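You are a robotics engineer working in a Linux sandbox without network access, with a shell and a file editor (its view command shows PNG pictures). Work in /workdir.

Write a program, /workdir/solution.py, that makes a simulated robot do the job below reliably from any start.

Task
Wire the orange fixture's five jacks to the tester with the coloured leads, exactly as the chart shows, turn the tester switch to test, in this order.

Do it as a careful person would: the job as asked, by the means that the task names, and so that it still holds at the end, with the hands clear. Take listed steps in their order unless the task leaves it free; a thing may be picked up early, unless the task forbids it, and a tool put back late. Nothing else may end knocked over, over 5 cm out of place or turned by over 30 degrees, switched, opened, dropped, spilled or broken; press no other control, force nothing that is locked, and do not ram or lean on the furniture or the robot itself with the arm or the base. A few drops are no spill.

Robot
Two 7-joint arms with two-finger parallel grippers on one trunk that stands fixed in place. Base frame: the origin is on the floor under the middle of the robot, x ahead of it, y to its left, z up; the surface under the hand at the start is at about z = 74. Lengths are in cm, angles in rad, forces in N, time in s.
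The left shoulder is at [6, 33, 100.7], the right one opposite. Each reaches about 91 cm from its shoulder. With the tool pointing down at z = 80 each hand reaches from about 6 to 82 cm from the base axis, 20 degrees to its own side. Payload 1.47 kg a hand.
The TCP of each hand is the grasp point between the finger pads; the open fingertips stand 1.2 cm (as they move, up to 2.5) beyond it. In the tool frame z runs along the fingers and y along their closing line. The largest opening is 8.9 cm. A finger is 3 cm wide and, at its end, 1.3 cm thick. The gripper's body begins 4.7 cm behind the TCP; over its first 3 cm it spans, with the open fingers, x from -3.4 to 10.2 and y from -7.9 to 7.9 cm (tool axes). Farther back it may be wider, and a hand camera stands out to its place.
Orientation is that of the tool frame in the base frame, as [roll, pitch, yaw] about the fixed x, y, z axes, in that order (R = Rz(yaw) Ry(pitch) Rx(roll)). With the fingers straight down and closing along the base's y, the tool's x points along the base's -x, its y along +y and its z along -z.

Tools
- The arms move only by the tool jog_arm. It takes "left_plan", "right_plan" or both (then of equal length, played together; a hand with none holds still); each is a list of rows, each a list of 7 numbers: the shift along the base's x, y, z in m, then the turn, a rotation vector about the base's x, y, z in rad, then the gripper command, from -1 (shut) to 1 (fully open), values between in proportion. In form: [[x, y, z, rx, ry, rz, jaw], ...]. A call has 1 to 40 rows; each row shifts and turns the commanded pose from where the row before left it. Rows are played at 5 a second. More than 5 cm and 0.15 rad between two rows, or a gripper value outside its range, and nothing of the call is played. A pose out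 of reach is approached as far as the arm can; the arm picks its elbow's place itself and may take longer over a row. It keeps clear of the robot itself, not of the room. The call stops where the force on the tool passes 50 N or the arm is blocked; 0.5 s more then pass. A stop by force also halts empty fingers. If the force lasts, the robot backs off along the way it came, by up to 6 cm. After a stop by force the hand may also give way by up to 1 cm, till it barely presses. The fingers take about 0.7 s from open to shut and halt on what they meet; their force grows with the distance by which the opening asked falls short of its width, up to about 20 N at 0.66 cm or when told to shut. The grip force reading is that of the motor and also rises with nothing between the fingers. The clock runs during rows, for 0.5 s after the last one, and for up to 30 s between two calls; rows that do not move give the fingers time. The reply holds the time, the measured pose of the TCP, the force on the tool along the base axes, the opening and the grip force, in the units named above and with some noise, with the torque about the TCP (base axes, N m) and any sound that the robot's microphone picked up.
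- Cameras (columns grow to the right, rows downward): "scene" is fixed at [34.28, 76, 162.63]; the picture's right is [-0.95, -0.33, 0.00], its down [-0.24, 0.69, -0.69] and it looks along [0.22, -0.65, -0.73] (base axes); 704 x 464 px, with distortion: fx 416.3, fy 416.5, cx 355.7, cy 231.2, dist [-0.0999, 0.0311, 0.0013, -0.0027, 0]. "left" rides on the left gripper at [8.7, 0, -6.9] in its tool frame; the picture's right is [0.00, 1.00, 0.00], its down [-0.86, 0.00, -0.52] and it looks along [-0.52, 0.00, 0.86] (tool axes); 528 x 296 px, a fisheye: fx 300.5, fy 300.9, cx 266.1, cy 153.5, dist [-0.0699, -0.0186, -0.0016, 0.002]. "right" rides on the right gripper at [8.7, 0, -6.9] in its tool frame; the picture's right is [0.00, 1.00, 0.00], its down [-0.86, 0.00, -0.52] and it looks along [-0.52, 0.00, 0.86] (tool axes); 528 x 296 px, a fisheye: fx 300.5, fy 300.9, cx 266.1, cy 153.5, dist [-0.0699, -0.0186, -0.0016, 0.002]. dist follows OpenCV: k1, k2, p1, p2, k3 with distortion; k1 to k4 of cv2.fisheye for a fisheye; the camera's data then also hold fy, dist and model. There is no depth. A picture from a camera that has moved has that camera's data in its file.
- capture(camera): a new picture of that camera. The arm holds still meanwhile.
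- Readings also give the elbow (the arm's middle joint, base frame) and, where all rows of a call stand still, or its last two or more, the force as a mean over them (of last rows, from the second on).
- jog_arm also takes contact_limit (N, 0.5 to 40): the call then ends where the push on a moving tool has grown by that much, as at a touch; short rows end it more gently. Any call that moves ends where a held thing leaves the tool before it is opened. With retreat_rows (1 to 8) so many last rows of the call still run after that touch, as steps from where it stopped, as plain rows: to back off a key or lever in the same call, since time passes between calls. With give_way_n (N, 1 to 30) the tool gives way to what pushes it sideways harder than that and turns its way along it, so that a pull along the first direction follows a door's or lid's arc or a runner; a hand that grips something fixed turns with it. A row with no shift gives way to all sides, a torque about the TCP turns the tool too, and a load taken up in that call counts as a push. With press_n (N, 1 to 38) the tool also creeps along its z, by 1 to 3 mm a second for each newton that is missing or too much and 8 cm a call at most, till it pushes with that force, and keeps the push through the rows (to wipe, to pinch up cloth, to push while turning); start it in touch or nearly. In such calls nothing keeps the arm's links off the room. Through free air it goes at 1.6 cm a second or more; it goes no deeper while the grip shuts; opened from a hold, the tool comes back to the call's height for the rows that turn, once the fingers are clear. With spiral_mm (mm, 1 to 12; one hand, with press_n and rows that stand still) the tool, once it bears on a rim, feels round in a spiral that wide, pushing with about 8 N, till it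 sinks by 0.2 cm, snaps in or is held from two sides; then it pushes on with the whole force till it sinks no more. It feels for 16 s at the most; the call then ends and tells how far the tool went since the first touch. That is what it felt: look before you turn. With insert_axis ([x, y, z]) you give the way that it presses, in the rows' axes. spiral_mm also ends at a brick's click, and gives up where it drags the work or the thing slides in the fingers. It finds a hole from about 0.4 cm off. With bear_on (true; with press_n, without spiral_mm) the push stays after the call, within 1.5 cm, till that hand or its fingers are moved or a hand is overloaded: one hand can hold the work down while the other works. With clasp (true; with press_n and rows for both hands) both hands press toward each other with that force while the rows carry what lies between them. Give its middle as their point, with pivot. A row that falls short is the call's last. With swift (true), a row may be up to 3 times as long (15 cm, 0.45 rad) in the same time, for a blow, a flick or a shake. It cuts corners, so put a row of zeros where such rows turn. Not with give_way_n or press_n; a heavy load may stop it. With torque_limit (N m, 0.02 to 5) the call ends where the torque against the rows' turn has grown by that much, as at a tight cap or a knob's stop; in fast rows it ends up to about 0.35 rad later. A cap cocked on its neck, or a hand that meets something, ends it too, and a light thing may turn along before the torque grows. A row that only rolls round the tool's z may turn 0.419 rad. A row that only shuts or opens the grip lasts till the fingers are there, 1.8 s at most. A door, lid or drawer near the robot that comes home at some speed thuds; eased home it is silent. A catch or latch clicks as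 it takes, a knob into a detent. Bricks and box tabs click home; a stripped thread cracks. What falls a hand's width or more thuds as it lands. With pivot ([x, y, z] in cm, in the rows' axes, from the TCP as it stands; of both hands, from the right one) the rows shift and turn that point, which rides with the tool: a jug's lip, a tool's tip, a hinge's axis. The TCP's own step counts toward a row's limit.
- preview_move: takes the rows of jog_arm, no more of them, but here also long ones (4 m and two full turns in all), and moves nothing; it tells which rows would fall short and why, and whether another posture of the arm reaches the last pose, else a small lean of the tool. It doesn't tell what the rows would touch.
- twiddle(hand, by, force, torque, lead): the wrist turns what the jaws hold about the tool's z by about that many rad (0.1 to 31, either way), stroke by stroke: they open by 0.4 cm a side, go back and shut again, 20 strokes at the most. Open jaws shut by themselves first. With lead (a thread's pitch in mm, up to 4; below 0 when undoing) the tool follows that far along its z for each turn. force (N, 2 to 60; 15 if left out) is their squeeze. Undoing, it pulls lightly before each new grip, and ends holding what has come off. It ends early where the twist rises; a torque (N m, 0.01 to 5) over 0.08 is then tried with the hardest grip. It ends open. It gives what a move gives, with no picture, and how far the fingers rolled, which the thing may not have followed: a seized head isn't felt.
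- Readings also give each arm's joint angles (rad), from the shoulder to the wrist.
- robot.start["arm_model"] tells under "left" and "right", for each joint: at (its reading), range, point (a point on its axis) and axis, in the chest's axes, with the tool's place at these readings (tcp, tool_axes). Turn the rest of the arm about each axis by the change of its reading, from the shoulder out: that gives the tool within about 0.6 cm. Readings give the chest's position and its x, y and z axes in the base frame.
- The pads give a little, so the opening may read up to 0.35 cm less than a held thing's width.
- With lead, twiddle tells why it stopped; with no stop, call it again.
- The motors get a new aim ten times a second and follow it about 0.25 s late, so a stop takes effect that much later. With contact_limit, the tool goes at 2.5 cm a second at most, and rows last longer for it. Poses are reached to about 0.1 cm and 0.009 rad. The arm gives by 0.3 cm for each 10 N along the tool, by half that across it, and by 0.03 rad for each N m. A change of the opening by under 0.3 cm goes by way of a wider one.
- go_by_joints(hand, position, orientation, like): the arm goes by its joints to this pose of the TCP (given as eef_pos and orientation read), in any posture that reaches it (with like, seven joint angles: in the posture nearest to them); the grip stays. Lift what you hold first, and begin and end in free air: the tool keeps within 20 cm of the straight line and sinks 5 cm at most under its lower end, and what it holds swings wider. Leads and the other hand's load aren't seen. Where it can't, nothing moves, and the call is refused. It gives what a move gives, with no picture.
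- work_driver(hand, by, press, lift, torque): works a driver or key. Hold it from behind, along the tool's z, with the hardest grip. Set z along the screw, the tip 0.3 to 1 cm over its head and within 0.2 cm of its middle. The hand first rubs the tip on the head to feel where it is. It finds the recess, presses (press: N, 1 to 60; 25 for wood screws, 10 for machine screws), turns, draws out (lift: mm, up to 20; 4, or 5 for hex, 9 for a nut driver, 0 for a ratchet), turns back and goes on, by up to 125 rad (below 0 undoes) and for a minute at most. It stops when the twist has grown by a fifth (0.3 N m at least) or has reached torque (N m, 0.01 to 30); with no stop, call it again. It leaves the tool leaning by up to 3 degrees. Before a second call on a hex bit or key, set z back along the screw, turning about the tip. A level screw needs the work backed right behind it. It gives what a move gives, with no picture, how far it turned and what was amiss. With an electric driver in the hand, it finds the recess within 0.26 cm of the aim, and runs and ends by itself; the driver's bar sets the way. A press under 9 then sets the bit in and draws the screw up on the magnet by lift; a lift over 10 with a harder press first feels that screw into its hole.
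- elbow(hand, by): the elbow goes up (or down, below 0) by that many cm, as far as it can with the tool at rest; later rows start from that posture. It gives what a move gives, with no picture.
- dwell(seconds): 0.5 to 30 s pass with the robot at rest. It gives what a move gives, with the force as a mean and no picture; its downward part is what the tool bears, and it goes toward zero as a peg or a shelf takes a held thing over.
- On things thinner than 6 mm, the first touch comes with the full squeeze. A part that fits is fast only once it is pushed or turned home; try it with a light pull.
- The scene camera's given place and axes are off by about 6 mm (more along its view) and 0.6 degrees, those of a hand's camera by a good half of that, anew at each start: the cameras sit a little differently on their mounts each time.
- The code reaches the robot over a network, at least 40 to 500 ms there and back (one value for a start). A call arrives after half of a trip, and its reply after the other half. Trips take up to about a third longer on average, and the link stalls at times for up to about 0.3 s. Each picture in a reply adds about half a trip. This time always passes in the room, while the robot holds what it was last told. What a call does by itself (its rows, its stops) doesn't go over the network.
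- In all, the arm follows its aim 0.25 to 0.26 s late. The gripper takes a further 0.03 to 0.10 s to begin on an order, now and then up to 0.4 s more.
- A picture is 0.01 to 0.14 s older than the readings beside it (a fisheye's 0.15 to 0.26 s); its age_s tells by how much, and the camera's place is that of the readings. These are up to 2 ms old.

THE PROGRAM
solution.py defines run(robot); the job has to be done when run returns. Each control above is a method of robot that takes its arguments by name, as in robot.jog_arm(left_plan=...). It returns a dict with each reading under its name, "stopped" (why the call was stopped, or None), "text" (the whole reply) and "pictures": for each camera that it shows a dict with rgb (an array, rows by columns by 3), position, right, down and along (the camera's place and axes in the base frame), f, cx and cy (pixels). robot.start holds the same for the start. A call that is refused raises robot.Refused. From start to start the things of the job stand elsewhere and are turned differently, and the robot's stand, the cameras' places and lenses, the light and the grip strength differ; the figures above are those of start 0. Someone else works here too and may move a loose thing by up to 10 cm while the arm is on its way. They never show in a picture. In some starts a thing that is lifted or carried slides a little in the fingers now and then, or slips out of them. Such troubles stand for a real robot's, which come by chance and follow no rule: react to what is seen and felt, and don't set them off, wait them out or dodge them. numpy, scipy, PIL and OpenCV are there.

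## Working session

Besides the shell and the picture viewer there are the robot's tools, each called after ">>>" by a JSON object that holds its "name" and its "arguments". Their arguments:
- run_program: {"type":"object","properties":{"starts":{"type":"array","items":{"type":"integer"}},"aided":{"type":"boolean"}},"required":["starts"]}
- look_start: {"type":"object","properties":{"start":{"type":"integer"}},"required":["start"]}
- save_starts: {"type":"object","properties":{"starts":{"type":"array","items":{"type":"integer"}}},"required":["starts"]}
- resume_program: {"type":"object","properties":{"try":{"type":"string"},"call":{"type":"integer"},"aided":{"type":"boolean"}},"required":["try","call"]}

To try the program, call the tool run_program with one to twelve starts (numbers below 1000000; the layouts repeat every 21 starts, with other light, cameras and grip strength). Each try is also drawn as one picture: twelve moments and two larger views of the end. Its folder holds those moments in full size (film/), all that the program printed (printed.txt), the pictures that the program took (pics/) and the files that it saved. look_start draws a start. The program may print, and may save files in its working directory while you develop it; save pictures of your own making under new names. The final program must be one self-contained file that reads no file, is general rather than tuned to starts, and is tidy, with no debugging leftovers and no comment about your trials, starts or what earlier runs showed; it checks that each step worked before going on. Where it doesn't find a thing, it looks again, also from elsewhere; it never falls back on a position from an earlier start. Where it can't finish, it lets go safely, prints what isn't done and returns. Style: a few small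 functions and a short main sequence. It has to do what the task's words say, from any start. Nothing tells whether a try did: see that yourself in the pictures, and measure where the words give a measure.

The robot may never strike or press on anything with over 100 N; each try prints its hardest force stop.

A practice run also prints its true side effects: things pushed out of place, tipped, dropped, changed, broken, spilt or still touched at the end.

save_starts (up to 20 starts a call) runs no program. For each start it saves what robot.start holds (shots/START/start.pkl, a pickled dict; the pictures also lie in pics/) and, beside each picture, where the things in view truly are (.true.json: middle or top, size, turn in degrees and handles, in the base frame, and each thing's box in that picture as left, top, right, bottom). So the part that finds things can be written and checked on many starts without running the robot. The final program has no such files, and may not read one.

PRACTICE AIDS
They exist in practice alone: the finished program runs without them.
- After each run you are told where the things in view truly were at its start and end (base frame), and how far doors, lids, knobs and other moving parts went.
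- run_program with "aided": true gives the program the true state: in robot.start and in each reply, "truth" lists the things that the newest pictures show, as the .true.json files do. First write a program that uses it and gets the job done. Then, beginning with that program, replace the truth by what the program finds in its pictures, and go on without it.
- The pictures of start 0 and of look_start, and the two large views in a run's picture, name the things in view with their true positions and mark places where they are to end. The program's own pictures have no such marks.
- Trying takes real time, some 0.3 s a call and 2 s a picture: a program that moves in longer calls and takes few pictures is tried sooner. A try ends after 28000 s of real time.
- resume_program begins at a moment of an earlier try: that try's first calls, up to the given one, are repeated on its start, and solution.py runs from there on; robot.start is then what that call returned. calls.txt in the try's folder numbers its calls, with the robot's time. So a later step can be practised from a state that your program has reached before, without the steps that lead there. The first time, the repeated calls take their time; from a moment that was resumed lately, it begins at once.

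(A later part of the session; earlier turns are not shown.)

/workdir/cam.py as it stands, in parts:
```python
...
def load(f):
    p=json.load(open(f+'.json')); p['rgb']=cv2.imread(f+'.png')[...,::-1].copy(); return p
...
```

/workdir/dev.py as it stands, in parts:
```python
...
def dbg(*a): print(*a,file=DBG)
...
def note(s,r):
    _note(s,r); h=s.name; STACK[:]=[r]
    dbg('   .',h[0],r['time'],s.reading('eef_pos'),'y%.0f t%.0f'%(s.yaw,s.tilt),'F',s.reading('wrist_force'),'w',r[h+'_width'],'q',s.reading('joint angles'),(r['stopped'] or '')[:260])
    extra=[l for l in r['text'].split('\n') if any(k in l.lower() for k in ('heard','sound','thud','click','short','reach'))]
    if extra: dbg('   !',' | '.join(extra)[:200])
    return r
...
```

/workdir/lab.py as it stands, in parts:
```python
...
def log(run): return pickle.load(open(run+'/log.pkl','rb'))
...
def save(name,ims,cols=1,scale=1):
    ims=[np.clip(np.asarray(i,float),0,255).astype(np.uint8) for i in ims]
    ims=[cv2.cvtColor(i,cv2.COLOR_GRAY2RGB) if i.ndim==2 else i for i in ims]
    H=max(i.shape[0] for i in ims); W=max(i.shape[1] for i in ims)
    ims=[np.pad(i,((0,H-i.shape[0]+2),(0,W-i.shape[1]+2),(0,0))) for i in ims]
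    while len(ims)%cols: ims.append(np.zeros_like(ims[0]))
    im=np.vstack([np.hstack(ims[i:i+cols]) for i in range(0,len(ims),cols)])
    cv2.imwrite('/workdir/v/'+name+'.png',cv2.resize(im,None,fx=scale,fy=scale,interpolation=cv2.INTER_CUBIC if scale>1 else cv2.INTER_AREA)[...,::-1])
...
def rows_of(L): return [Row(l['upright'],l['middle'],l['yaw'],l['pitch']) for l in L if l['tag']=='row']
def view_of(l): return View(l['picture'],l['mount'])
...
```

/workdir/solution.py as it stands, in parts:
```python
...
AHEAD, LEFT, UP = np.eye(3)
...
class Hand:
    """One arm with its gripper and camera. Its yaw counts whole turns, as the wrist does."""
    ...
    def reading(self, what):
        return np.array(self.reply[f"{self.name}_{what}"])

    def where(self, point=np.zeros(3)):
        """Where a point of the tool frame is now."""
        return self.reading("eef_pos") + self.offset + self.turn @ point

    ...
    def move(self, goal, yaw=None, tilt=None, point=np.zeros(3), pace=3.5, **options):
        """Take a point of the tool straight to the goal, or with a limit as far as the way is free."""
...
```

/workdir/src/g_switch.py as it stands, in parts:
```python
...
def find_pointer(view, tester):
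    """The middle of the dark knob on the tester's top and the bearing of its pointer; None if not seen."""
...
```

>>> {"name": "run_program", "arguments": {"starts": [35,39,33,25,38,34]}}

```text
start 35: the program ran to its end; ended at 775 s after 492 calls; force stops 0; side effects: none; picture: runs/019_start35/film.png
truly, at the start (base frame, cm): red test lead middle [60.8, 16.7, 74.2]; red plug middle [56.3, 42.1, 74.6], turned -167.0 degrees; red plug middle [65.8, -8.7, 74.6], turned -167.0 degrees; yellow test lead middle [49.8, 19.3, 74.2]; yellow plug middle [49.0, 45.0, 74.6], turned -179.0 degrees; yellow plug middle [48.2, -6.2, 74.6], turned -14.0 degrees; green test lead middle [62.7, 6.4, 74.3]; green plug middle [60.4, 32.2, 74.6], turned -170.0 degrees; green plug middle [65.3, -19.3, 74.6], turned 5.0 degrees; blue test lead middle [47.5, 4.3, 74.3]; blue plug middle [52.2, 29.1, 74.6], turned -34.0 degrees; blue plug middle [46.8, -21.4, 74.6], turned 177.0 degrees; white test lead middle [52.4, 3.5, 74.2]; white plug middle [54.5, 29.3, 74.6], turned -5.0 degrees; white plug middle [50.1, -22.3, 74.6], turned -42.0 degrees; tester switch middle [72.8, -7.0, 83.7], turned to 0.0 degrees (shut 0.0, open 90.0)
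truly, at the end (base frame, cm): red test lead middle [61.2, 13.4, 77.8]; red plug middle [67.1, 29.4, 79.4], turned -22.0 degrees; red plug middle [66.4, -2.8, 77.8], turned 103.0 degrees; yellow test lead middle [61.2, 6.7, 79.9]; yellow plug middle [67.1, 25.2, 79.4], turned -21.0 degrees; yellow plug middle [66.4, -11.2, 77.8], turned -96.0 degrees; green test lead middle [59.9, 9.2, 78.1]; green plug middle [67.1, 21.0, 79.4], turned 3.0 degrees; green plug middle [66.4, 1.4, 77.8], turned 92.0 degrees; blue test lead middle [61.0, 0.1, 79.4]; blue plug middle [67.1, 16.8, 79.4], turned 4.0 degrees; blue plug middle [66.4, -15.4, 77.8], turned -92.0 degrees; white test lead middle [58.4, 2.0, 77.8]; white plug middle [67.1, 12.6, 79.4], turned -38.0 degrees; white plug middle [66.4, -7.0, 77.8], turned 92.0 degrees; tester switch middle [72.8, -7.0, 83.7], turned to 0.0 degrees (shut 0.0, open 90.0)
truly, parts that move: tester switch turns from 0 (shut) to 90 (open) degrees: 0 at the start, 0 to 0 on the way, 0 at the end
Trying again, as the white plug did not come between the fingers.
Not done: the switch is not to be seen

start 39: the program ran to its end; ended at 857 s after 480 calls; force stops 0; side effects: none; picture: runs/019_start39/film.png
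truly, at the start (base frame, cm): red test lead middle [57.2, 13.4, 74.3]; red plug middle [60.6, 39.0, 74.6], turned 171.0 degrees; red plug middle [52.0, -11.8, 74.6], turned -9.0 degrees; yellow test lead middle [49.4, 16.0, 74.3]; yellow plug middle [51.5, 41.7, 74.6], turned -4.0 degrees; yellow plug middle [44.1, -9.1, 74.6], turned 170.0 degrees; green test lead middle [60.3, 6.9, 74.7]; green plug middle [63.4, 32.3, 77.3], turned 2.0 degrees; green plug middle [59.5, -18.9, 74.6], turned 180.0 degrees; blue test lead middle [47.3, 12.8, 74.2]; blue plug middle [47.4, 38.3, 74.6], turned -3.0 degrees; blue plug middle [47.2, -12.7, 74.6], turned -180.0 degrees; white test lead middle [55.5, 7.1, 74.2]; white plug middle [54.2, 32.8, 74.6], turned 1.0 degrees; white plug middle [56.7, -18.6, 74.6], turned 1.0 degrees; tester switch middle [72.8, -7.0, 83.7], turned to 0.0 degrees (shut 0.0, open 90.0)
truly, at the end (base frame, cm): red test lead middle [61.9, 12.0, 79.8]; red plug middle [67.1, 29.4, 79.4], turned -42.0 degrees; red plug middle [66.4, -2.8, 77.8], turned 92.0 degrees; yellow test lead middle [60.9, 7.1, 78.2]; yellow plug middle [67.1, 25.2, 79.4], turned -21.0 degrees; yellow plug middle [66.4, -11.2, 77.8], turned -93.0 degrees; green test lead middle [61.1, 7.2, 78.7]; green plug middle [67.1, 21.0, 79.4], turned 16.0 degrees; green plug middle [66.4, 1.4, 77.8], turned -91.0 degrees; blue test lead middle [59.9, 1.5, 77.8]; blue plug middle [67.1, 16.8, 79.4], turned -19.0 degrees; blue plug middle [66.4, -15.4, 77.8], turned -92.0 degrees; white test lead middle [58.2, 3.1, 77.3]; white plug middle [67.1, 12.6, 79.4], turned -22.0 degrees; white plug middle [66.4, -7.0, 77.8], turned 96.0 degrees; tester switch middle [72.8, -7.0, 83.7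], turned to 0.0 degrees (shut 0.0, open 90.0)
truly, parts that move: tester switch turns from 0 (shut) to 90 (open) degrees: 0 at the start, 0 to 0 on the way, 0 at the end
Trying again, as the right hand stopped in row 2 (right hand): the held thing left the tool; the commanded pose is now the measured one.
Not done: the switch is not to be seen

start 33: the program ran to its end; ended at 1154 s after 611 calls; force stops 0; side effects: none; picture: runs/019_start33/film.png
truly, at the start (base frame, cm): red test lead middle [52.6, 10.2, 74.2]; red plug middle [52.6, 36.1, 74.6], turned -177.0 degrees; red plug middle [52.6, -15.7, 74.6], turned -2.0 degrees; yellow test lead middle [43.7, 11.5, 74.2]; yellow plug middle [43.0, 37.4, 74.6], turned -178.0 degrees; yellow plug middle [44.5, -14.4, 74.6], turned -8.0 degrees; green test lead middle [62.0, 12.4, 74.2]; green plug middle [62.6, 38.3, 74.6], turned 0.0 degrees; green plug middle [60.8, -13.5, 74.6], turned 175.0 degrees; blue test lead middle [47.9, 10.9, 74.2]; blue plug middle [46.1, 36.7, 74.6], turned 4.0 degrees; blue plug middle [49.6, -14.9, 74.6], turned 3.0 degrees; white test lead middle [61.7, 14.0, 74.3]; white plug middle [57.1, 39.5, 74.6], turned 10.0 degrees; white plug middle [66.6, -11.4, 74.6], turned -170.0 degrees; tester switch middle [72.8, -7.0, 83.7], turned to 0.0 degrees (shut 0.0, open 90.0)
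truly, at the end (base frame, cm): red test lead middle [53.8, 11.1, 74.8]; red plug middle [52.8, 35.8, 74.6], turned -179.0 degrees; red plug middle [66.4, -2.8, 77.8], turned 89.0 degrees; yellow test lead middle [51.6, 6.8, 75.0]; yellow plug middle [43.1, 31.0, 74.6], turned 10.0 degrees; yellow plug middle [66.4, -11.1, 77.8], turned -93.0 degrees; green test lead middle [58.1, 11.8, 75.2]; green plug middle [61.4, 35.2, 74.6], turned -8.0 degrees; green plug middle [66.4, 1.4, 77.8], turned -90.0 degrees; blue test lead middle [52.7, 2.0, 74.8]; blue plug middle [46.9, 26.9, 74.6], turned 9.0 degrees; blue plug middle [66.4, -15.4, 77.8], turned 100.0 degrees; white test lead middle [57.8, 13.9, 74.3]; white plug middle [57.1, 39.5, 74.6], turned 9.0 degrees; white plug middle [61.0, -10.7, 74.6], turned -147.0 degrees; tester switch middle [72.8, -7.0, 83.7], turned to 0.0 degrees (shut 0.0, open 90.0)
truly, parts that move: tester switch turns from 0 (shut) to 90 (open) degrees: 0 at the start, 0 to 0 on the way, 0 at the end
Not done: these leads are not plugged into the tester: white

start 25: the program ran to its end; ended at 975 s after 591 calls; force stops 0; side effects: none; picture: runs/019_start25/film.png
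truly, at the start (base frame, cm): red test lead middle [54.1, 6.0, 74.3]; red plug middle [49.5, 31.5, 74.6], turned -170.0 degrees; red plug middle [59.3, -19.3, 74.6], turned 6.0 degrees; yellow test lead middle [40.6, -1.3, 74.3]; yellow plug middle [38.2, 24.4, 74.6], turned -177.0 degrees; yellow plug middle [41.4, -26.9, 74.6], turned -8.0 degrees; green test lead middle [57.1, -1.1, 74.2]; green plug middle [55.5, 24.7, 74.6], turned 3.0 degrees; green plug middle [58.6, -27.0, 74.6], turned -175.0 degrees; blue test lead middle [40.8, -0.7, 74.2]; blue plug middle [42.8, 24.7, 74.6], turned -11.0 degrees; blue plug middle [38.1, -25.7, 74.6], turned -176.0 degrees; white test lead middle [50.7, -6.1, 74.4]; white plug middle [56.7, 18.9, 74.8], turned 173.0 degrees; white plug middle [48.1, -31.8, 74.6], turned -4.0 degrees; tester switch middle [67.8, -17.0, 83.7], turned to 0.0 degrees (shut 0.0, open 90.0)
truly, at the end (base frame, cm): red test lead middle [58.0, 3.8, 79.8]; red plug middle [62.1, 19.4, 79.4], turned 4.0 degrees; red plug middle [61.4, -12.8, 77.8], turned -99.0 degrees; yellow test lead middle [55.9, -3.5, 80.0]; yellow plug middle [62.1, 15.2, 79.4], turned -39.0 degrees; yellow plug middle [61.4, -21.2, 77.8], turned 90.0 degrees; green test lead middle [59.1, -2.3, 80.0]; green plug middle [62.1, 11.0, 79.4], turned 7.0 degrees; green plug middle [61.4, -8.6, 77.8], turned 90.0 degrees; blue test lead middle [56.4, -10.0, 79.9]; blue plug middle [62.1, 6.8, 79.4], turned -19.0 degrees; blue plug middle [61.4, -25.4, 77.8], turned 95.0 degrees; white test lead middle [53.3, -6.1, 77.7]; white plug middle [62.1, 2.6, 79.4], turned -51.0 degrees; white plug middle [61.4, -17.0, 77.8], turned 93.0 degrees; tester switch middle [67.8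, -17.0, 83.7], turned to 0.0 degrees (shut 0.0, open 90.0)
truly, parts that move: tester switch turns from 0 (shut) to 90 (open) degrees: 0 at the start, 0 to 0 on the way, 0 at the end
Trying again, as the white plug did not find its jack.
Trying again, as the white plug did not find its jack.
Trying again, as the white plug did not find its jack.
Not done: the switch is not to be seen

start 38: the program ran to its end; ended at 732 s after 416 calls; force stops 0; side effects: none; picture: runs/019_start38/film.png
truly, at the start (base frame, cm): red test lead middle [51.1, 7.9, 74.3]; red plug middle [51.9, 33.5, 74.6], turned 176.0 degrees; red plug middle [52.7, -17.8, 74.6], turned -1.0 degrees; yellow test lead middle [54.0, 20.4, 74.4]; yellow plug middle [47.5, 45.2, 74.6], turned 11.0 degrees; yellow plug middle [65.5, -2.6, 74.7], turned -132.0 degrees; green test lead middle [61.2, 5.4, 74.2]; green plug middle [60.6, 31.3, 74.6], turned 0.0 degrees; green plug middle [61.8, -20.5, 74.6], turned -178.0 degrees; blue test lead middle [48.3, 7.3, 74.2]; blue plug middle [46.8, 33.0, 74.6], turned 12.0 degrees; blue plug middle [48.0, -18.6, 74.6], turned -2.0 degrees; white test lead middle [57.8, 7.0, 74.2]; white plug middle [57.3, 32.9, 74.6], turned 1.0 degrees; white plug middle [58.0, -18.9, 74.6], turned -2.0 degrees; tester switch middle [72.8, -7.0, 83.7], turned to 0.0 degrees (shut 0.0, open 90.0)
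truly, at the end (base frame, cm): red test lead middle [51.0, 12.1, 75.5]; red plug middle [51.7, 33.7, 74.7], turned 165.0 degrees; red plug middle [66.4, -2.8, 77.8], turned 93.0 degrees; yellow test lead middle [52.0, 19.8, 74.4]; yellow plug middle [44.2, 44.4, 74.6], turned -160.0 degrees; yellow plug middle [62.2, -4.0, 74.6], turned 27.0 degrees; green test lead middle [59.4, 8.6, 75.1]; green plug middle [58.4, 31.2, 74.6], turned -178.0 degrees; green plug middle [66.4, 1.4, 77.8], turned -89.0 degrees; blue test lead middle [53.5, 4.2, 75.1]; blue plug middle [66.4, -15.3, 77.7], turned 113.0 degrees; white test lead middle [57.7, 8.0, 74.8]; white plug middle [57.1, 32.8, 74.6], turned 0.0 degrees; white plug middle [66.4, -7.0, 77.8], turned -87.0 degrees; tester switch middle [72.8, -7.0, 83.7], turned to 0.0 degrees (shut 0.0, open 90.0); wiring chart middle [84.8, 22.4, 89.4], turned -82.0 degrees
truly, parts that move: tester switch turns from 0 (shut) to 90 (open) degrees: 0 at the start, 0 to 0 on the way, 0 at the end
Trying again, as a plug is no longer where it was.
Trying again, as a plug is no longer where it was.
Trying again, as a plug is no longer where it was.
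Trying again, as a plug is no longer where it was.
Trying again, as a plug is no longer where it was.
Trying again, as a plug is no longer where it was.
Trying again, as a plug is no longer where it was.
Trying again, as a plug is no longer where it was.
Trying again, as a plug is no longer where it was.
Trying again, as a plug is no longer where it was.
Trying again, as a plug is no longer where it was.
Trying again, as a plug is no longer where it was.
Trying again, as a plug is no longer where it was.
Trying again, as a plug is no longer where it was.
Trying again, as a plug is no longer where it was.
Trying again, as a plug is no longer where it was.
Trying again, as a plug is no longer where it was.
Trying again, as a plug is no longer where it was.
Trying again, as a plug is no longer where it was.
Trying again, as a plug is no longer where it was.
Not done: these leads are not plugged into the tester: yellow

start 34: the program ran to its end; ended at 736 s after 438 calls; force stops 0; side effects: none; picture: runs/019_start34/film.png
truly, at the start (base frame, cm): red test lead middle [60.0, 17.5, 74.2]; red plug middle [54.1, 42.6, 74.6], turned 13.0 degrees; red plug middle [65.8, -7.6, 74.6], turned -166.0 degrees; yellow test lead middle [47.1, 14.7, 74.2]; yellow plug middle [43.9, 39.5, 74.6], turned -175.0 degrees; yellow plug middle [50.5, -10.1, 74.6], turned 1.0 degrees; green test lead middle [59.0, 7.2, 74.4]; green plug middle [60.6, 32.9, 74.6], turned 173.0 degrees; green plug middle [60.3, -18.5, 74.6], turned -2.0 degrees; blue test lead middle [46.3, 3.2, 74.3]; blue plug middle [48.7, 28.4, 74.6], turned -171.0 degrees; blue plug middle [44.5, -22.4, 74.6], turned -6.0 degrees; white test lead middle [55.0, 9.8, 74.2]; white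 plug middle [54.3, 35.7, 74.6], turned 0.0 degrees; white plug middle [55.7, -16.1, 74.6], turned 1.0 degrees; tester switch middle [72.8, -7.0, 83.7], turned to 0.0 degrees (shut 0.0, open 90.0)
truly, at the end (base frame, cm): red test lead middle [61.6, 13.6, 78.6]; red plug middle [67.1, 29.4, 79.4], turned -19.0 degrees; red plug middle [66.4, -2.8, 77.8], turned -106.0 degrees; yellow test lead middle [59.5, 7.0, 80.5]; yellow plug middle [67.1, 25.2, 79.4], turned -31.0 degrees; yellow plug middle [66.4, -11.2, 77.8], turned 91.0 degrees; green test lead middle [61.2, 9.3, 79.7]; green plug middle [67.1, 21.0, 79.4], turned 0.0 degrees; green plug middle [66.4, 1.4, 77.8], turned 91.0 degrees; blue test lead middle [60.5, -0.3, 80.3]; blue plug middle [67.1, 16.8, 79.4], turned -20.0 degrees; blue plug middle [66.4, -15.4, 77.8], turned -116.0 degrees; white test lead middle [59.0, 3.0, 77.8]; white plug middle [67.1, 12.6, 79.4], turned -21.0 degrees; white plug middle [66.4, -7.0, 77.8], turned 96.0 degrees; tester switch middle [72.8, -7.0, 83.7], turned to 0.0 degrees (shut 0.0, open 90.0)
truly, parts that move: tester switch turns from 0 (shut) to 90 (open) degrees: 0 at the start, 0 to 0 on the way, 0 at the end
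Not done: the switch is not to be seen
```

```bash
cd /workdir; cat > tr.sh <<'E'
#!/bin/sh
grep -v '^   [.#]' runs/$1/dbg.txt | grep -v 'next_step ->\|check_jacks\|heard: snap\|read_chart\|TROUBLE next_step the' | cut -c1-${2:-150}
E
./tr.sh 019_start33 | grep -v push_home | head -34; echo; ./tr.sh 019_start38 | grep -v push_home| head -26; python3 - <<'E'
from lab import *
ims=[]
for r in ('runs/019_start35','runs/019_start25'):
    L=log(r); ims+= [l['picture']['rgb'] for l in L if l['tag']=='look_at_switch'][:3]
    T=rows_of(L)[1]
    for l in L:
        if l['tag']=='look_at_switch': print(find_pointer(view_of(l),T),l['picture']['position'])
L=log('runs/019_start33'); k=[l for l in L if l['tag']=='hook']; ims+=[k[0]['picture']['rgb'],k[1]['picture']['rgb'],k[-1]['picture']['rgb']]
L=log('runs/019_start38'); k=[l for l in L if l['tag']=='hook']; ims+=[k[0]['picture']['rgb'],L[-2]['picture']['rgb'],L[-1]['picture']['rgb']]
save('a',ims,3,1)
E
```

```text
15.7 measure_row -> row [66.99 21.1  78.28] 0.13
52.1 measure_row -> row [67.67 -6.85 77.87] 0.12
87.2 find_plugs -> green@[61.0, -13.1],-95 red@[52.8, -15.4],-89 white@[66.8, -11.1],-81 yellow@[44.6, -14.0],-89 blue@[49.7, -14.6],-87
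92.8 HOOK tester white white@[66.8, -11.1],-81 crowd 0.00
123.2 find_plugs -> green@[59.2, -11.3],-50 red@[52.7, -15.4],-90 white@[60.6, -8.7],-40 yellow@[44.6, -14.1],-88 blue@[49.7, -14.6],-85
133.6 PLUG_IN tester yellow@[44.6, -14.0],-87 crowd 0.00
176.4 find_plugs -> green@[59.2, -11.3],-51 red@[52.7, -15.4],-89 white@[60.7, -8.6],-39 blue@[49.7, -14.6],-85
186.9 SHIFT tester green@[59.1, -11.2],-49 crowd 2.93
186.9 free_place -> [ 56.69 -15.88  74.6 ]
220.9 find_plugs -> green@[56.8, -15.9],-87 red@[52.7, -15.4],-90 white:None blue@[49.7, -14.6],-87
244.0 PLUG_IN tester green@[56.7, -15.8],-88 crowd 0.00
286.4 PRESS_AGAIN tester green 
308.1 find_plugs -> red@[52.7, -15.3],-89 white:None blue@[49.7, -14.6],-86
330.8 SHIFT tester red@[52.7, -15.3],-90 crowd 1.87
330.8 free_place -> [ 56.69 -14.88  74.6 ]
363.8 find_plugs -> red@[56.6, -15.0],-90 white:None blue@[49.7, -14.6],-85
386.4 PLUG_IN tester red@[56.6, -14.9],-91 crowd 0.00
428.9 find_plugs -> white:None blue@[49.7, -14.6],-86
451.3 PLUG_IN tester blue@[49.7, -14.5],-85 crowd 0.00
494.1 find_plugs -> white:None
510.3 HOOK tester white None 
533.1 find_plugs -> white:None
549.8 HOOK tester white None 
573.3 find_plugs -> white:None
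589.8 HOOK tester white None 
613.7 find_plugs -> white:None
629.9 HOOK tester white None 
652.8 find_plugs -> white:None
668.7 HOOK tester white None 
691.7 find_plugs -> white:None
707.7 HOOK tester white None 
730.1 find_plugs -> white:None
746.0 HOOK tester white None 
768.8 find_plugs -> white:None

15.0 measure_row -> row [67.2  21.04 78.38] 0.02
45.8 measure_row -> row [67.63 -7.13 77.82] -0.02
79.3 find_plugs -> green@[61.9, -20.6],-88 red@[52.8, -17.9],-91 white@[58.1, -18.9],-89 yellow@[65.5, -2.5],-55 blue@[48.0, -18.6],-92
84.7 HOOK tester yellow yellow@[65.5, -2.5],-55 crowd 0.00
110.0 find_plugs -> green@[61.8, -20.4],-85 red@[52.7, -17.9],-91 white@[58.1, -19.0],-89 yellow@[62.0, -3.9],-58 blue@[48.0, -18.7],-92
119.4 PLUG_IN tester green@[61.7, -20.2],-85 crowd 0.00
158.9 find_plugs -> red@[52.7, -17.9],-91 white@[58.0, -19.0],-90 yellow@[62.2, -4.0],-61 blue@[48.0, -18.6],-92
168.2 PLUG_IN tester red@[52.7, -17.8],-90 crowd 0.00
211.7 find_plugs -> white@[58.0, -19.0],-91 yellow@[62.2, -4.0],-62 blue@[48.0, -18.7],-92
221.5 PLUG_IN tester white@[58.0, -18.9],-91 crowd 0.00
261.5 find_plugs -> yellow@[62.3, -3.9],-61 blue@[48.0, -18.6],-92
271.0 PLUG_IN tester blue@[48.0, -18.5],-89 crowd 0.00
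311.7 find_plugs -> yellow@[62.1, -4.0],-63
328.5 TROUBLE next_step a plug is no longer where it was
333.4 find_plugs -> yellow@[62.2, -3.9],-63
350.5 TROUBLE next_step a plug is no longer where it was
355.3 find_plugs -> yellow@[62.2, -4.0],-63
371.4 TROUBLE next_step a plug is no longer where it was
376.3 find_plugs -> yellow@[62.2, -4.0],-63
392.6 TROUBLE next_step a plug is no longer where it was
397.3 find_plugs -> yellow@[62.2, -3.9],-63
413.4 TROUBLE next_step a plug is no longer where it was
418.2 find_plugs -> yellow@[62.2, -3.9],-63
435.1 TROUBLE next_step a plug is no longer where it was
439.8 find_plugs -> yellow@[62.1, -4.0],-64
456.1 TROUBLE next_step a plug is no longer where it was
None [ 72.83  -7.04 101.9 ]
(array([72.85, -6.75, 83.59]), np.float64(-129.89279639643385)) [ 70.49  -4.14 103.68]
(array([70.45, -5.94, 83.59]), np.float64(-4.664931302296247)) [ 72.97  -6.74 103.79]
(array([72.65, -7.15, 83.59]), np.float64(46.29091598196555)) [ 70.37 -10.06  99.76]
None [72.67 -7.12 99.77]
None [ 67.63 -16.82 101.8 ]
None [ 65.76 -14.   103.71]
(array([ 67.77, -16.92,  83.6 ]), np.float64(46.694857328189634)) [ 65.34 -19.85  99.84]
None [ 67.94 -17.02  99.72]
```

View /workdir/v/a.png

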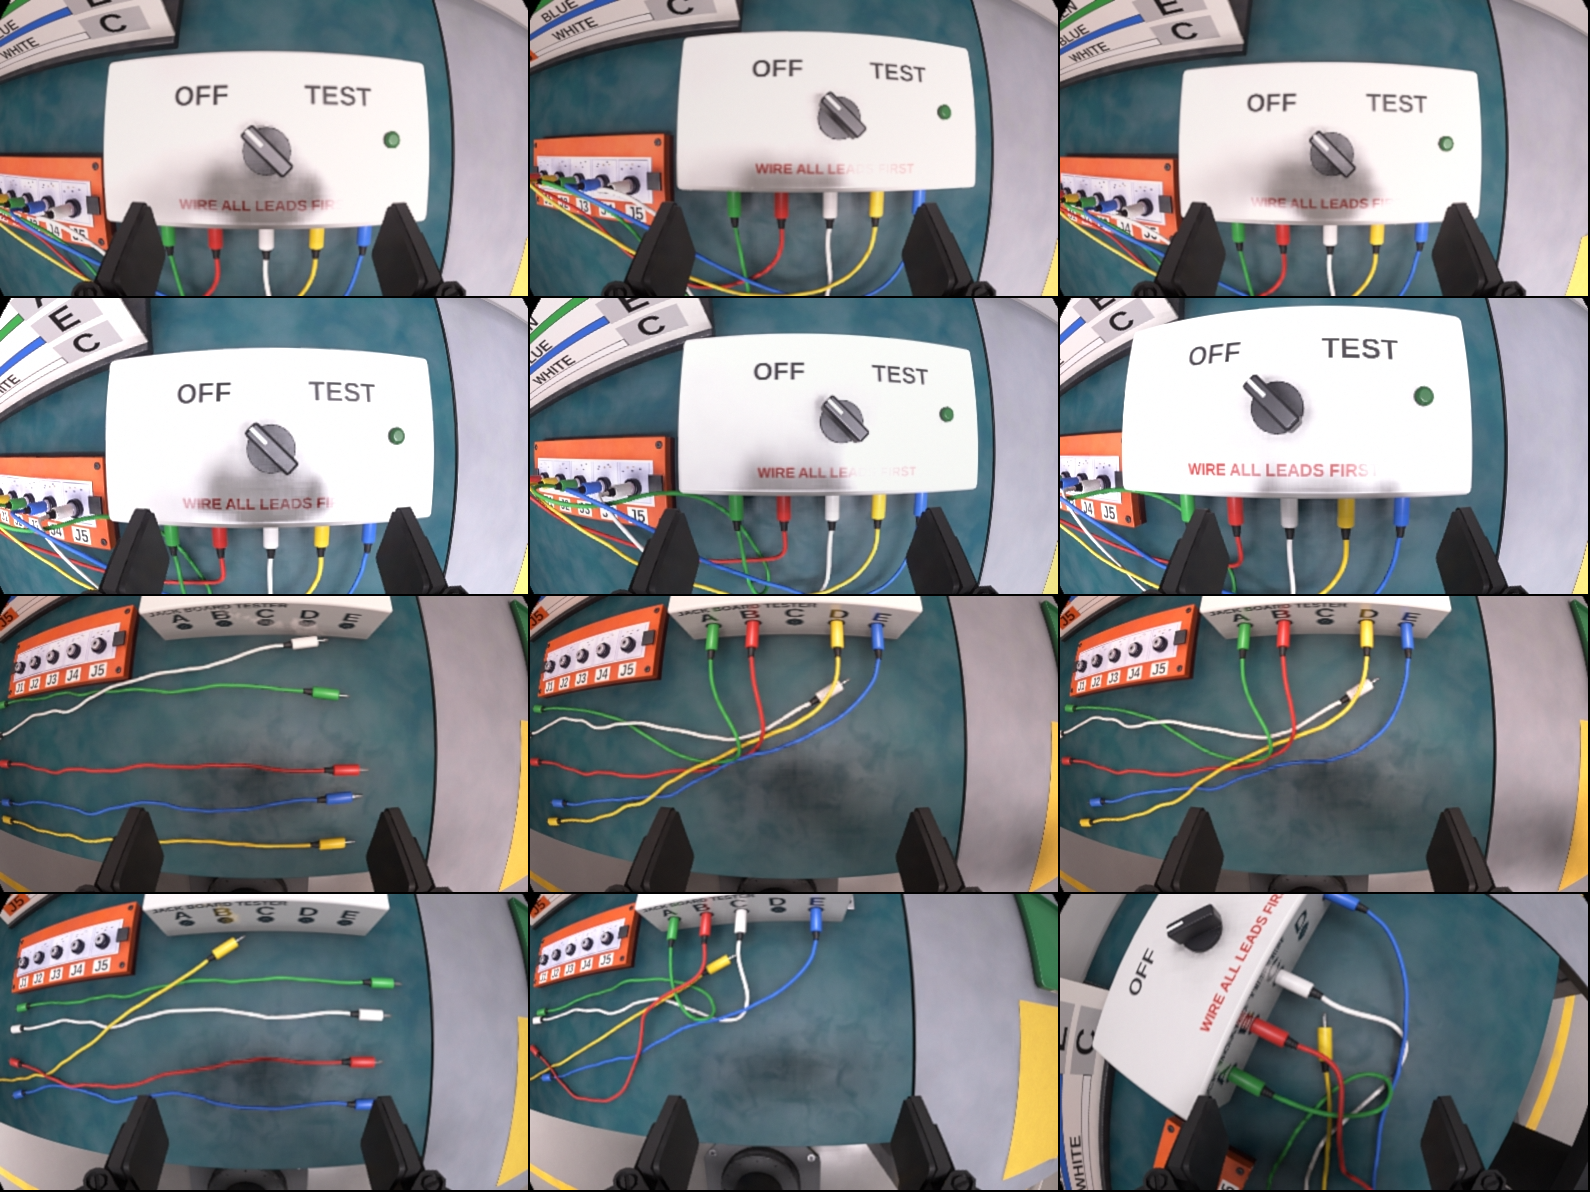

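```bash
cd /workdir && cat > seg.sh <<'E'
#!/bin/sh
# seg.sh run t0 t1 : the moves between two times
awk -v a=$2 -v b=$3 '/^   \./{t=$3} {if(t>=a&&t<=b)print}' runs/$1/dbg.txt | sed 's/ q \[[^]]*\]//; s/stopped in row/STOP/; s/([a-z]* hand): //; s/; the commanded.*//; s/the force on the tool changed by as much as was asked/contact/' | cut -c1-${4:-150}
E
chmod +x seg.sh; ./tr.sh 019_start25 | grep -v push_home | sed -n '3,60p' | grep -v find_plugs; echo; ./tr.sh 019_start39 | grep -v 'push_home\|find_plugs'; echo; ./seg.sh 019_start33 262 305 | grep -v '#'
```

```text
74.8 HOOK tester green green@[58.7, -26.7],-84 crowd 0.00
102.6 HOOK tester green green@[55.6, -26.3],-106 crowd 0.00
128.3 HOOK tester red red@[58.9, -19.0],-68 crowd 1.05
158.1 PLUG_IN tester green@[53.3, -26.5],-105 crowd 0.00
215.8 PLUG_IN tester red@[56.5, -19.5],-92 crowd 0.00
259.2 PLUG_IN tester white@[47.9, -31.6],-93 crowd 0.00
306.1 PLUG_IN tester yellow@[41.4, -26.5],-96 crowd 0.00
363.1 PLUG_IN tester blue@[38.1, -25.3],-86 crowd 0.00
412.4 HOOK fixture white white@[56.3, 18.9],73 crowd 0.90
443.9 HOOK fixture white white@[55.7, 17.6],40 crowd 0.72
478.6 SHIFT fixture white@[53.1, 16.4],27 crowd 0.64
478.6 free_place -> [54.51 21.53 74.6 ]
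511.2 PLUG_IN fixture white@[54.4, 21.7],86 crowd 0.00
   ! left hand out of reach, approached as far as the arm can: row 15 (row 15: joint 1, 7 at its end (1 is at the shoulder); short by 0.9 cm and 0.087
   ! left hand out of reach, approached as far as the arm can: row 1 (row 1: joint 1, 7 at its end (1 is at the shoulder); short by 1.6 cm and 0.087 r
   ! left hand out of reach, approached as far as the arm can: row 1 (row 1: joint 1, 7 at its end (1 is at the shoulder); short by 2.1 cm and 0.087 r
   ! left hand out of reach, approached as far as the arm can: row 4, 5 (row 4: joint 1, 7 at its end (1 is at the shoulder); short by 0.0 cm and 0.0 
   ! left hand out of reach, approached as far as the arm can: row 1 (row 1: joint 1, 7 at its end (1 is at the shoulder); short by 0.9 cm and 0.035 r
550.4 TROUBLE plug_in the white plug did not find its jack
563.7 PLUG_IN fixture white@[54.4, 21.8],89 crowd 0.00
   ! left hand out of reach, approached as far as the arm can: row 15 (row 15: joint 1, 7 at its end (1 is at the shoulder); short by 1.0 cm and 0.105
   ! left hand out of reach, approached as far as the arm can: row 1 (row 1: joint 1, 7 at its end (1 is at the shoulder); short by 1.6 cm and 0.105 r
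   ! left hand out of reach, approached as far as the arm can: row 1 (row 1: joint 1, 7 at its end (1 is at the shoulder); short by 2.0 cm and 0.105 r
   ! left hand out of reach, approached as far as the arm can: row 4, 5 (row 4: joint 1, 7 at its end (1 is at the shoulder); short by 0.0 cm and 0.0 
602.9 TROUBLE plug_in the white plug did not find its jack
616.1 PLUG_IN fixture white@[54.5, 21.7],93 crowd 0.00
   ! left hand out of reach, approached as far as the arm can: row 15 (row 15: joint 1, 7 at its end (1 is at the shoulder); short by 1.1 cm and 0.105
   ! left hand out of reach, approached as far as the arm can: row 1 (row 1: joint 1, 7 at its end (1 is at the shoulder); short by 1.6 cm and 0.105 r
   ! left hand out of reach, approached as far as the arm can: row 1 (row 1: joint 1, 7 at its end (1 is at the shoulder); short by 2.2 cm and 0.105 r
   ! left hand out of reach, approached as far as the arm can: row 5 (row 5: joint 1, 7 at its end (1 is at the shoulder); short by 0.0 cm and 0.0 rad
656.8 TROUBLE plug_in the white plug did not find its jack
666.2 HOOK fixture white white@[55.0, 21.7],98 crowd 0.00
700.2 PLUG_IN fixture white@[53.5, 20.7],87 crowd 0.00
742.8 PLUG_IN fixture blue@[42.5, 18.1],92 crowd 0.00
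787.7 SHIFT fixture green@[51.0, 23.1],63 crowd 0.57
787.7 free_place -> [54.51 19.53 74.6 ]
820.7 PLUG_IN fixture green@[54.1, 20.7],59 crowd 0.00
864.9 PLUG_IN fixture yellow@[38.4, 20.6],103 crowd 0.00

15.2 measure_row -> row [66.99 21.05 78.28] -0.00
47.9 measure_row -> row [67.58 -6.83 77.83] -0.06
92.4 PLUG_IN tester red@[52.0, -11.5],-98 crowd 0.00
142.7 PLUG_IN tester yellow@[44.2, -8.8],-100 crowd 0.00
192.6 PLUG_IN tester blue@[47.2, -12.4],-88 crowd 0.00
242.3 SHIFT tester green@[59.4, -18.5],-91 crowd 0.81
242.3 free_place -> [ 53.07 -18.32  74.6 ]
261.1 TROUBLE shift the right hand stopped in row 2 (right hand): the held thing left the tool; the commanded pose is now the measured one
277.2 SHIFT tester green@[59.5, -18.9],-90 crowd 0.69
277.2 free_place -> [ 53.07 -18.82  74.6 ]
319.0 PLUG_IN tester green@[53.1, -19.0],-90 crowd 0.00
369.2 PLUG_IN tester white@[56.7, -18.4],-87 crowd 0.00
422.8 HOOK fixture green green@[62.0, 32.5],86 crowd 0.15
467.3 HOOK fixture green green@[60.7, 29.1],59 crowd 0.00
510.2 PLUG_IN fixture white@[54.1, 31.9],90 crowd 0.00
569.5 PLUG_IN fixture blue@[47.4, 24.6],77 crowd 0.23
619.3 PLUG_IN fixture green@[59.4, 29.2],62 crowd 0.01
669.4 SHIFT fixture yellow@[50.6, 27.9],77 crowd 0.77
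669.4 free_place -> [46.49 27.55 74.6 ]
708.5 PLUG_IN fixture yellow@[46.5, 27.3],88 crowd 0.00
771.0 PLUG_IN fixture red@[54.0, 25.0],128 crowd 0.00
835.4 TURN_SWITCH right row [67.58 -6.83 77.83] -0.06 
840.1 find_pointer -> (array([70.58, -6.49, 83.63]), np.float64(-10.58387550455724))
846.7 find_pointer -> (array([72.78, -6.74, 83.63]), np.float64(-110.94758531084489))
849.7 find_pointer -> (array([70.58, -6.69, 83.63]), np.float64(-9.528347179850037))
853.5 find_pointer -> (array([72.73, -6.94, 83.63]), np.float64(46.67318689377929))
856.5 TROUBLE turn_switch the switch is not to be seen

   . r 264.5 [61.38  1.55 80.31] y0 t15 F [ 0.5 -0.2  0.9] w 1.11 
   . r 265.9 [61.38  1.56 80.32] y0 t15 F [ 0.2 -0.7  1.1] w 1.11 
   . r 268.0 [62.9   1.34 80.54] y0 t15 F [ 0.6 -0.3  0.3] w 1.11 
   . r 271.8 [64.88  1.48 80.76] y0 t15 F [ 0.4 -0.2  1.2] w 0.0 STOP 5 the held thing left the tool
   . r 275.8 [65.53  1.44 80.83] y0 t15 F [-6.4 -1.5  3.3] w 0.0 
271.8 push_home -> 2.13
   . r 277.3 [65.53  1.44 80.83] y0 t15 F [-6.4 -2.   3.5] w 0.0 
   . r 279.9 [65.51  1.4  80.83] y0 t14 F [-0.1  0.5 -0.1] w 2.61 
   . r 281.3 [64.12  1.24 86.62] y0 t14 F [-0.9  0.3 -0.4] w 2.61 
   . r 282.6 [64.29  1.58 89.48] y0 t14 F [0.4 0.8 0.2] w 2.61 
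   . r 284.9 [54.59 -7.09 88.6 ] y1 t45 F [ 0.  -0.3 -0.6] w 8.88 
   . r 286.4 [54.57 -6.99 88.58] y1 t45 F [ 0.1 -0.2  0.8] w 8.88 
281.3 check_jacks tester green:0.55 red:None white:None yellow:0.00 blue:None
286.4 PRESS_AGAIN tester green 
   . r 288.9 [62.23  1.43 88.81] y-0 t15 F [ 1.  -0.4 -0.8] w 2.36 
   . r 293.5 [64.1   1.39 80.13] y-0 t15 F [ 1.2  0.7 -0.1] w 2.36 
   . r 295.0 [64.11  1.34 80.11] y0 t15 F [ 0.7  0.3 -1. ] w 1.21 
   . r 300.1 [64.73  1.49 80.14] y0 t15 F [-1.2  0.2 -0.3] w 1.21 STOP 21 contact
   ! heard: snap
295.0 push_home -> 1.06
   . r 301.6 [64.75  1.38 80.24] y0 t15 F [ 0.8  0.4 -1. ] w 2.61 
   . r 303.1 [63.28  1.16 85.96] y0 t15 F [-0.3 -0.6  0.1] w 2.61 
   . r 304.4 [63.33  1.28 89.52] y0 t15 F [-1.  -0.4  0.6] w 2.61 
```

```bash
cd /workdir && for r in 017_start6 019_start25 019_start35 019_start39 019_start34; do echo $r; grep '^   \. l' runs/$r/dbg.txt | grep 'y1[45][0-9] t-4[0-9]' | grep -B0 'sank\|row 5' | awk '{$1="";print}' | sed 's/F \[[^]]*\]//; s/stopped.*//' | cut -c1-110; done; grep '^   \. l' runs/019_start25/dbg.txt | awk '$3<62 || ($3>395 && $3<415) || ($3>505 && $3<536)' | sed 's/F \[[^]]*\]//; s/stopped.*//; s/w [0-9.]*//' | uniq -f6 | cut -c1-110 | awk 'NR%2==1'; python3 - <<'E'
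import pickle
s=pickle.load(open('shots/0/start.pkl','rb'))
print([j['range'] for j in s['arm_model']['left']['joints']] if 'joints' in s['arm_model']['left'] else s['arm_model']['left'])
E
```

```text
017_start6
 l 497.8 [65.08 18.04 81.04] y150 t-49  w 1.24 q [ 1.01 0.66 -0.83 2.08 2.2 0.61 1.08] 

 l 538.3 [65.1 22.21 80.99] y150 t-49  w 1.2 q [ 0.68 0.53 -0.55 2.09 2.14 0.53 0.92] 

 l 628.3 [65.1 30.74 81.07] y151 t-46  w 1.23 q [-0.06 0.45 0.07 2.07 1.83 0.36 0.91] 
019_start25
 l 723.7 [60.08 3.81 80.81] y150 t-48  w 1.24 q [ 1.46 0.82 -0.96 2.03 2.36 0.44 1.33] 

 l 768.7 [60.1 8.04 80.91] y149 t-47  w 1.22 q [ 1.25 0.64 -0.81 2.09 2.33 0.41 1.11] 

 l 845.0 [60.13 12.14 80.98] y150 t-48  w 1.23 q [ 3.01 -0.58 -2.66 2.38 -0.01 -0.57 2.8 ] 

 l 890.9 [60.05 16.36 80.99] y150 t-49  w 1.21 q [ 2.64 -0.67 -2.36 2.43 0.09 -0.58 2.49] 

 l 937.9 [60.1 20.57 81.19] y150 t-48  w 1.19 q [ 0.8 0.41 -0.59 2.24 2.27 0.47 0.81] 
019_start35
 l 473.7 [65.08 13.77 81.59] y150 t-46  w 1.21 q [ 1. 0.63 -0.71 2. 2.14 0.42 1.17] 

 l 556.6 [65.07 17.97 81.23] y150 t-49  w 1.21 q [ 2.84 -0.64 -2.7 2.25 -0.33 -0.47 2.94] 

 l 638.0 [65.16 22.15 81.24] y149 t-48  w 1.19 q [ 2.58 -0.68 -2.51 2.27 -0.31 -0.41 2.76] 

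 l 685.4 [65.06 26.34 81.14] y150 t-48  w 1.23 q [ 2.4 -0.71 -2.41 2.29 -0.3 -0.37 2.65] 

 l 733.8 [65.13 30.6 80.95] y150 t-48  w 1.21 q [ 2.21 -0.78 -2.33 2.26 -0.47 -0.29 2.66] 
019_start39
 l 539.7 [65.14 13.82 81.04] y148 t-47  w 1.21 q [ 1.21 0.8 -0.98 2.04 2.17 0.63 1.29] 

 l 596.7 [65.05 17.99 81.11] y150 t-48  w 1.21 q [ 1.18 0.8 -1.03 2.1 2.2 0.72 1.23] 

 l 743.6 [64.92 26.75 81.05] y147 t-46  w 1.23 q [ 2.31 -0.74 -2.35 2.26 -0.42 -0.27 2.67] 

 l 800.6 [64.94 30.57 81.19] y149 t-47  w 1.26 q [ 2.3 -0.72 -2.47 2.22 -0.77 -0.29 3. ] 
019_start34
 l 462.6 [65.05 13.8 81.08] y150 t-48  w 1.22 q [ 1.05 0.67 -0.78 2.02 2.23 0.5 1.12] 

 l 510.4 [65.08 18. 81.02] y150 t-49  w 1.27 q [ 0.76 0.55 -0.54 2.05 2.2 0.46 0.94] 

 l 597.4 [65.09 22.17 81.1 ] y150 t-49  w 1.25 q [ 0.91 0.62 -0.81 2.11 2.17 0.64 1.02] 

 l 644.1 [65.12 26.36 81.02] y150 t-49  w 1.27 q [ 0.61 0.52 -0.59 2.11 2.07 0.6 0.92] 
   . l 0.0 [ 37.24  12.17 116.44] y-180 t-0   q [ 0.89 -0.3  -0.23  1.77 -0.07  1.67 -2.48] 
   . l 10.0 [ 45.86  22.03 106.61] y-180 t-10   q [ 0.77 -0.4  -0.4   2.16 -0.23  1.2  -2.68] 
   . l 14.1 [ 47.77  11.12 112.27] y-180 t-38   q [ 0.74 -0.42 -0.1   2.23 -0.56  0.85 -2.24] 
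   . l 17.8 [57.53 11.38 92.75] y-180 t-10   q [ 0.68  0.23 -0.27  1.93 -0.02  0.82 -2.71] 
   . l 22.4 [56.62 10.91 96.42] y-90 t15   q [ 0.69  0.24 -0.41  1.81  0.39  1.07 -1.46] 
   . l 26.9 [56.03 11.16 88.81] y-0 t20   q [ 1.05  0.21 -0.62  2.2  -0.08  0.46  0.53] 
   . l 31.2 [56.98  6.27 94.55] y90 t35   q [ 1.13  0.85 -0.8   1.15  0.03  1.62  2.02] 
   . l 38.2 [62.41 11.84 90.44] y150 t-0   q [ 1.02  0.69 -0.9   1.52  0.57  1.21  2.64] 
   . l 407.2 [53.41 15.27 95.01] y150 t-10   q [ 1.13  0.03 -0.79  2.11  0.07  0.84  2.92] 
   . l 411.3 [ 48.28  19.79 101.89] y90 t31   q [ 1.24  0.1  -0.73  1.84 -0.4   1.51  2.15] 
   . l 506.5 [ 48.35  20.21 101.85] y90 t31   q [ 2.69 -0.14 -2.09  1.83 -0.56  1.59  2.29] 
   . l 510.1 [54.17 17.86 89.12] y87 t31   q [ 2.86 -0.58 -2.16  1.77 -0.9   1.51  2.5 ] 
   . l 515.9 [54.16 20.18 78.97] y87 t45   q [ 2.98 -0.89 -2.23  1.74 -1.21  1.67  2.71] 
   . l 518.7 [54.47 20.08 76.97] y86 t45   q [ 3.   -0.93 -2.25  1.73 -1.24  1.65  2.73] 
   . l 522.2 [54.16 17.17 86.49] y86 t45   q [ 3.02 -0.81 -2.15  1.65 -1.14  1.8   2.64] 
   . l 526.7 [60.18  5.8  87.03] y144 t-36   q [ 3.05 -0.39 -2.63  2.21 -0.24 -0.02  3.08] 
{'at': [1.16745, -0.38868, -0.44698, 1.82684, -0.16528, 1.66696, -2.40751], 'range': [[-3.05433, 3.05433], [-2.02458, 2.05949], [-3.05433, 3.05433], [-0.05236, 3.15905], [-3.05433, 3.05433], [-1.65806, 3.10669], [-3.05433, 3.05433]], 'point': [[6.0, 33.0, 0.0], [6.0, 33.0, 0.0], [1.64, 43.21, 27.11], [5.45, 40.08, 28.91], [31.07, 18.68, 39.81], [31.07, 18.68, 39.81], [36.71, 13.59, 30.12]], 'axis': [[0.0, 0.0, -1.0], [0.9198, 0.3925, 0.0], [0.1488, -0.3486, -0.9254], [0.6724, 0.7218, -0.1638], [-0.7391, 0.6667, -0.0962], [0.6698, 0.7425, 0.0], [-0.0002, 0.0001, 1.0]], 'slides': [False, False, False, False, False,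 False, False], 'tcp': [36.72, 13.59, 15.14], 'tool_axes': [[-1.0, -0.0001, -0.0002], [-0.0001, 1.0, -0.0001], [0.0002, -0.0001, -1.0]]}
```

```bash
cd /workdir && python3 - <<'E'
from lab import *
L=log('runs/019_start33'); k=[l for l in L if l['tag']=='plug_in']
ims=[l['picture']['rgb'][60:296,140:390] for l in k[3:6]]
for l in k[3:5]: print(l['time'],l['pos'],l['mount'])
i=[i for i,l in enumerate(L) if l['tag']=='check_jacks' and 283<l['time']<312]
ims+=[L[j]['picture']['rgb'][0:236,140:390] for j in i[:2]]; print(L[i[0]]['pos'],L[i[0]]['time'])
L=log('runs/019_start39'); k=[l for l in L if l['tag']=='next_step' and 235<l['time']<280]
ims+=[l['picture']['rgb'][30:266,140:390] for l in k[:1]]
save('a',ims,6,1.05)
E
./seg.sh 019_start33 244 263 | grep -v '#'; ./seg.sh 019_start39 252 262 | grep -v '#'
```

```text
254.9 [ 56.73 -14.43  77.14] [ 0.18 -0.18  0.08 -0.   -0.   -0.  ]
265.9 [61.44  1.66 80.36] [ 0.18 -0.18  0.08 -0.   -0.   -0.  ]
[54.67 -6.86 88.61] 286.4
   . r 244.0 [ 56.56 -12.08  89.15] y-87 t31 F [ 0.5 -0.4 -1.1] w 8.88 
244.0 PLUG_IN tester green@[56.7, -15.8],-88 crowd 0.00
   . r 246.3 [ 56.64 -14.78  85.72] y-89 t15 F [ 0.2 -1.  -0.5] w 2.0 
   . r 250.2 [ 56.57 -15.2   79.01] y-89 t15 F [0.  0.2 0.3] w 2.0 
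   . r 252.1 [ 56.64 -14.56  77.04] y-88 t15 F [-0.2 -0.2  0.2] w 2.0 
   . r 253.5 [ 56.65 -14.55  77.11] y-88 t15 F [0.5 0.8 0.5] w 1.2 
   . r 254.9 [ 56.65 -14.55  77.11] y-88 t15 F [-0.2  0.2 -0.2] w 1.2 
   . r 256.8 [ 56.75 -14.54  79.68] y-88 t15 F [-0.1  0.4  0.2] w 1.2 
   . r 258.3 [ 56.79 -11.38  86.43] y-88 t15 F [ 0.  -1.  -0.3] w 1.2 
   . r 261.8 [59.2   1.16 84.34] y0 t15 F [ 0.3  0.1 -0.6] w 1.11 
   . r 252.6 [ 59.37 -21.74  86.01] y-92 t-0 F [-0.4 -0.4  0.1] w 1.08 
   . r 256.2 [ 59.38 -21.81  79.07] y-92 t-0 F [ 0.4 -0.8 -0.1] w 1.08 
   . r 258.0 [ 59.25 -21.82  76.88] y-92 t0 F [-0.8  0.1  0.1] w 1.08 
   . r 259.4 [ 59.26 -21.84  76.9 ] y-92 t0 F [-0.5 -0.2  0.8] w 0.33 
   . r 261.1 [ 59.3  -21.73  80.94] y-92 t-0 F [-0.3 -0.8 -0.5] w 0.0 STOP 2 the held thing left the tool
261.1 TROUBLE shift the right hand STOP 2 the held thing left the tool
261.1 TROUBLE next_step the right hand STOP 2 the held thing left the tool
```

View /workdir/v/a.png

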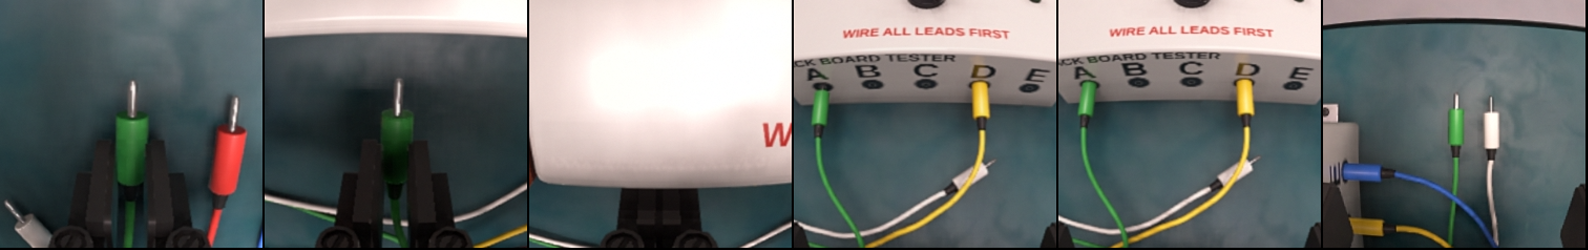

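```bash
cd /workdir && cat > x3.py <<'E'
def _run(robot):
    R=Hand(robot,'right',180); cmd=[R.reading('eef_pos').copy()]
    jog=R.jog
    def j(steps,**o):
        cmd[0]+=100*np.sum(steps,0)[:3]; r=jog(steps,**o); return r
    R.jog=j
    def rep(t): dbg('E',t,R.reading('eef_pos')-cmd[0],R.reply['stopped'])
    R.move(np.array([56,-14,95.]),-90,15); rep('far')
    for k in range(4):
        p=np.array([56-3*k,-14-k,80.])
        R.move(p+9*UP,-90,15); rep('above')
        R.move(p+2.2*UP,-90,15,contact_limit=5); rep('down')
        R.note(robot.dwell(seconds=0.5)); rep('dwell')
        R.move(p,-90,15,pace=0.5,contact_limit=5); rep('slow')
        R.jog([[0]*6]*2); rep('zero')
        for i in range(2):
            R.move(p,-90,15); rep('fix miss %s'%(R.where()-p))
        R.move(p+9*UP,0,15)
E
cat src/*.py dev.py x3.py > solution.py; grep -n " 50[5-7]\.[0-9] s" runs/019_start25/calls.txt
```

```text
298:298 506.5 s jog_arm
299:299 507.6 s dwell
300:300 507.7 s capture
```

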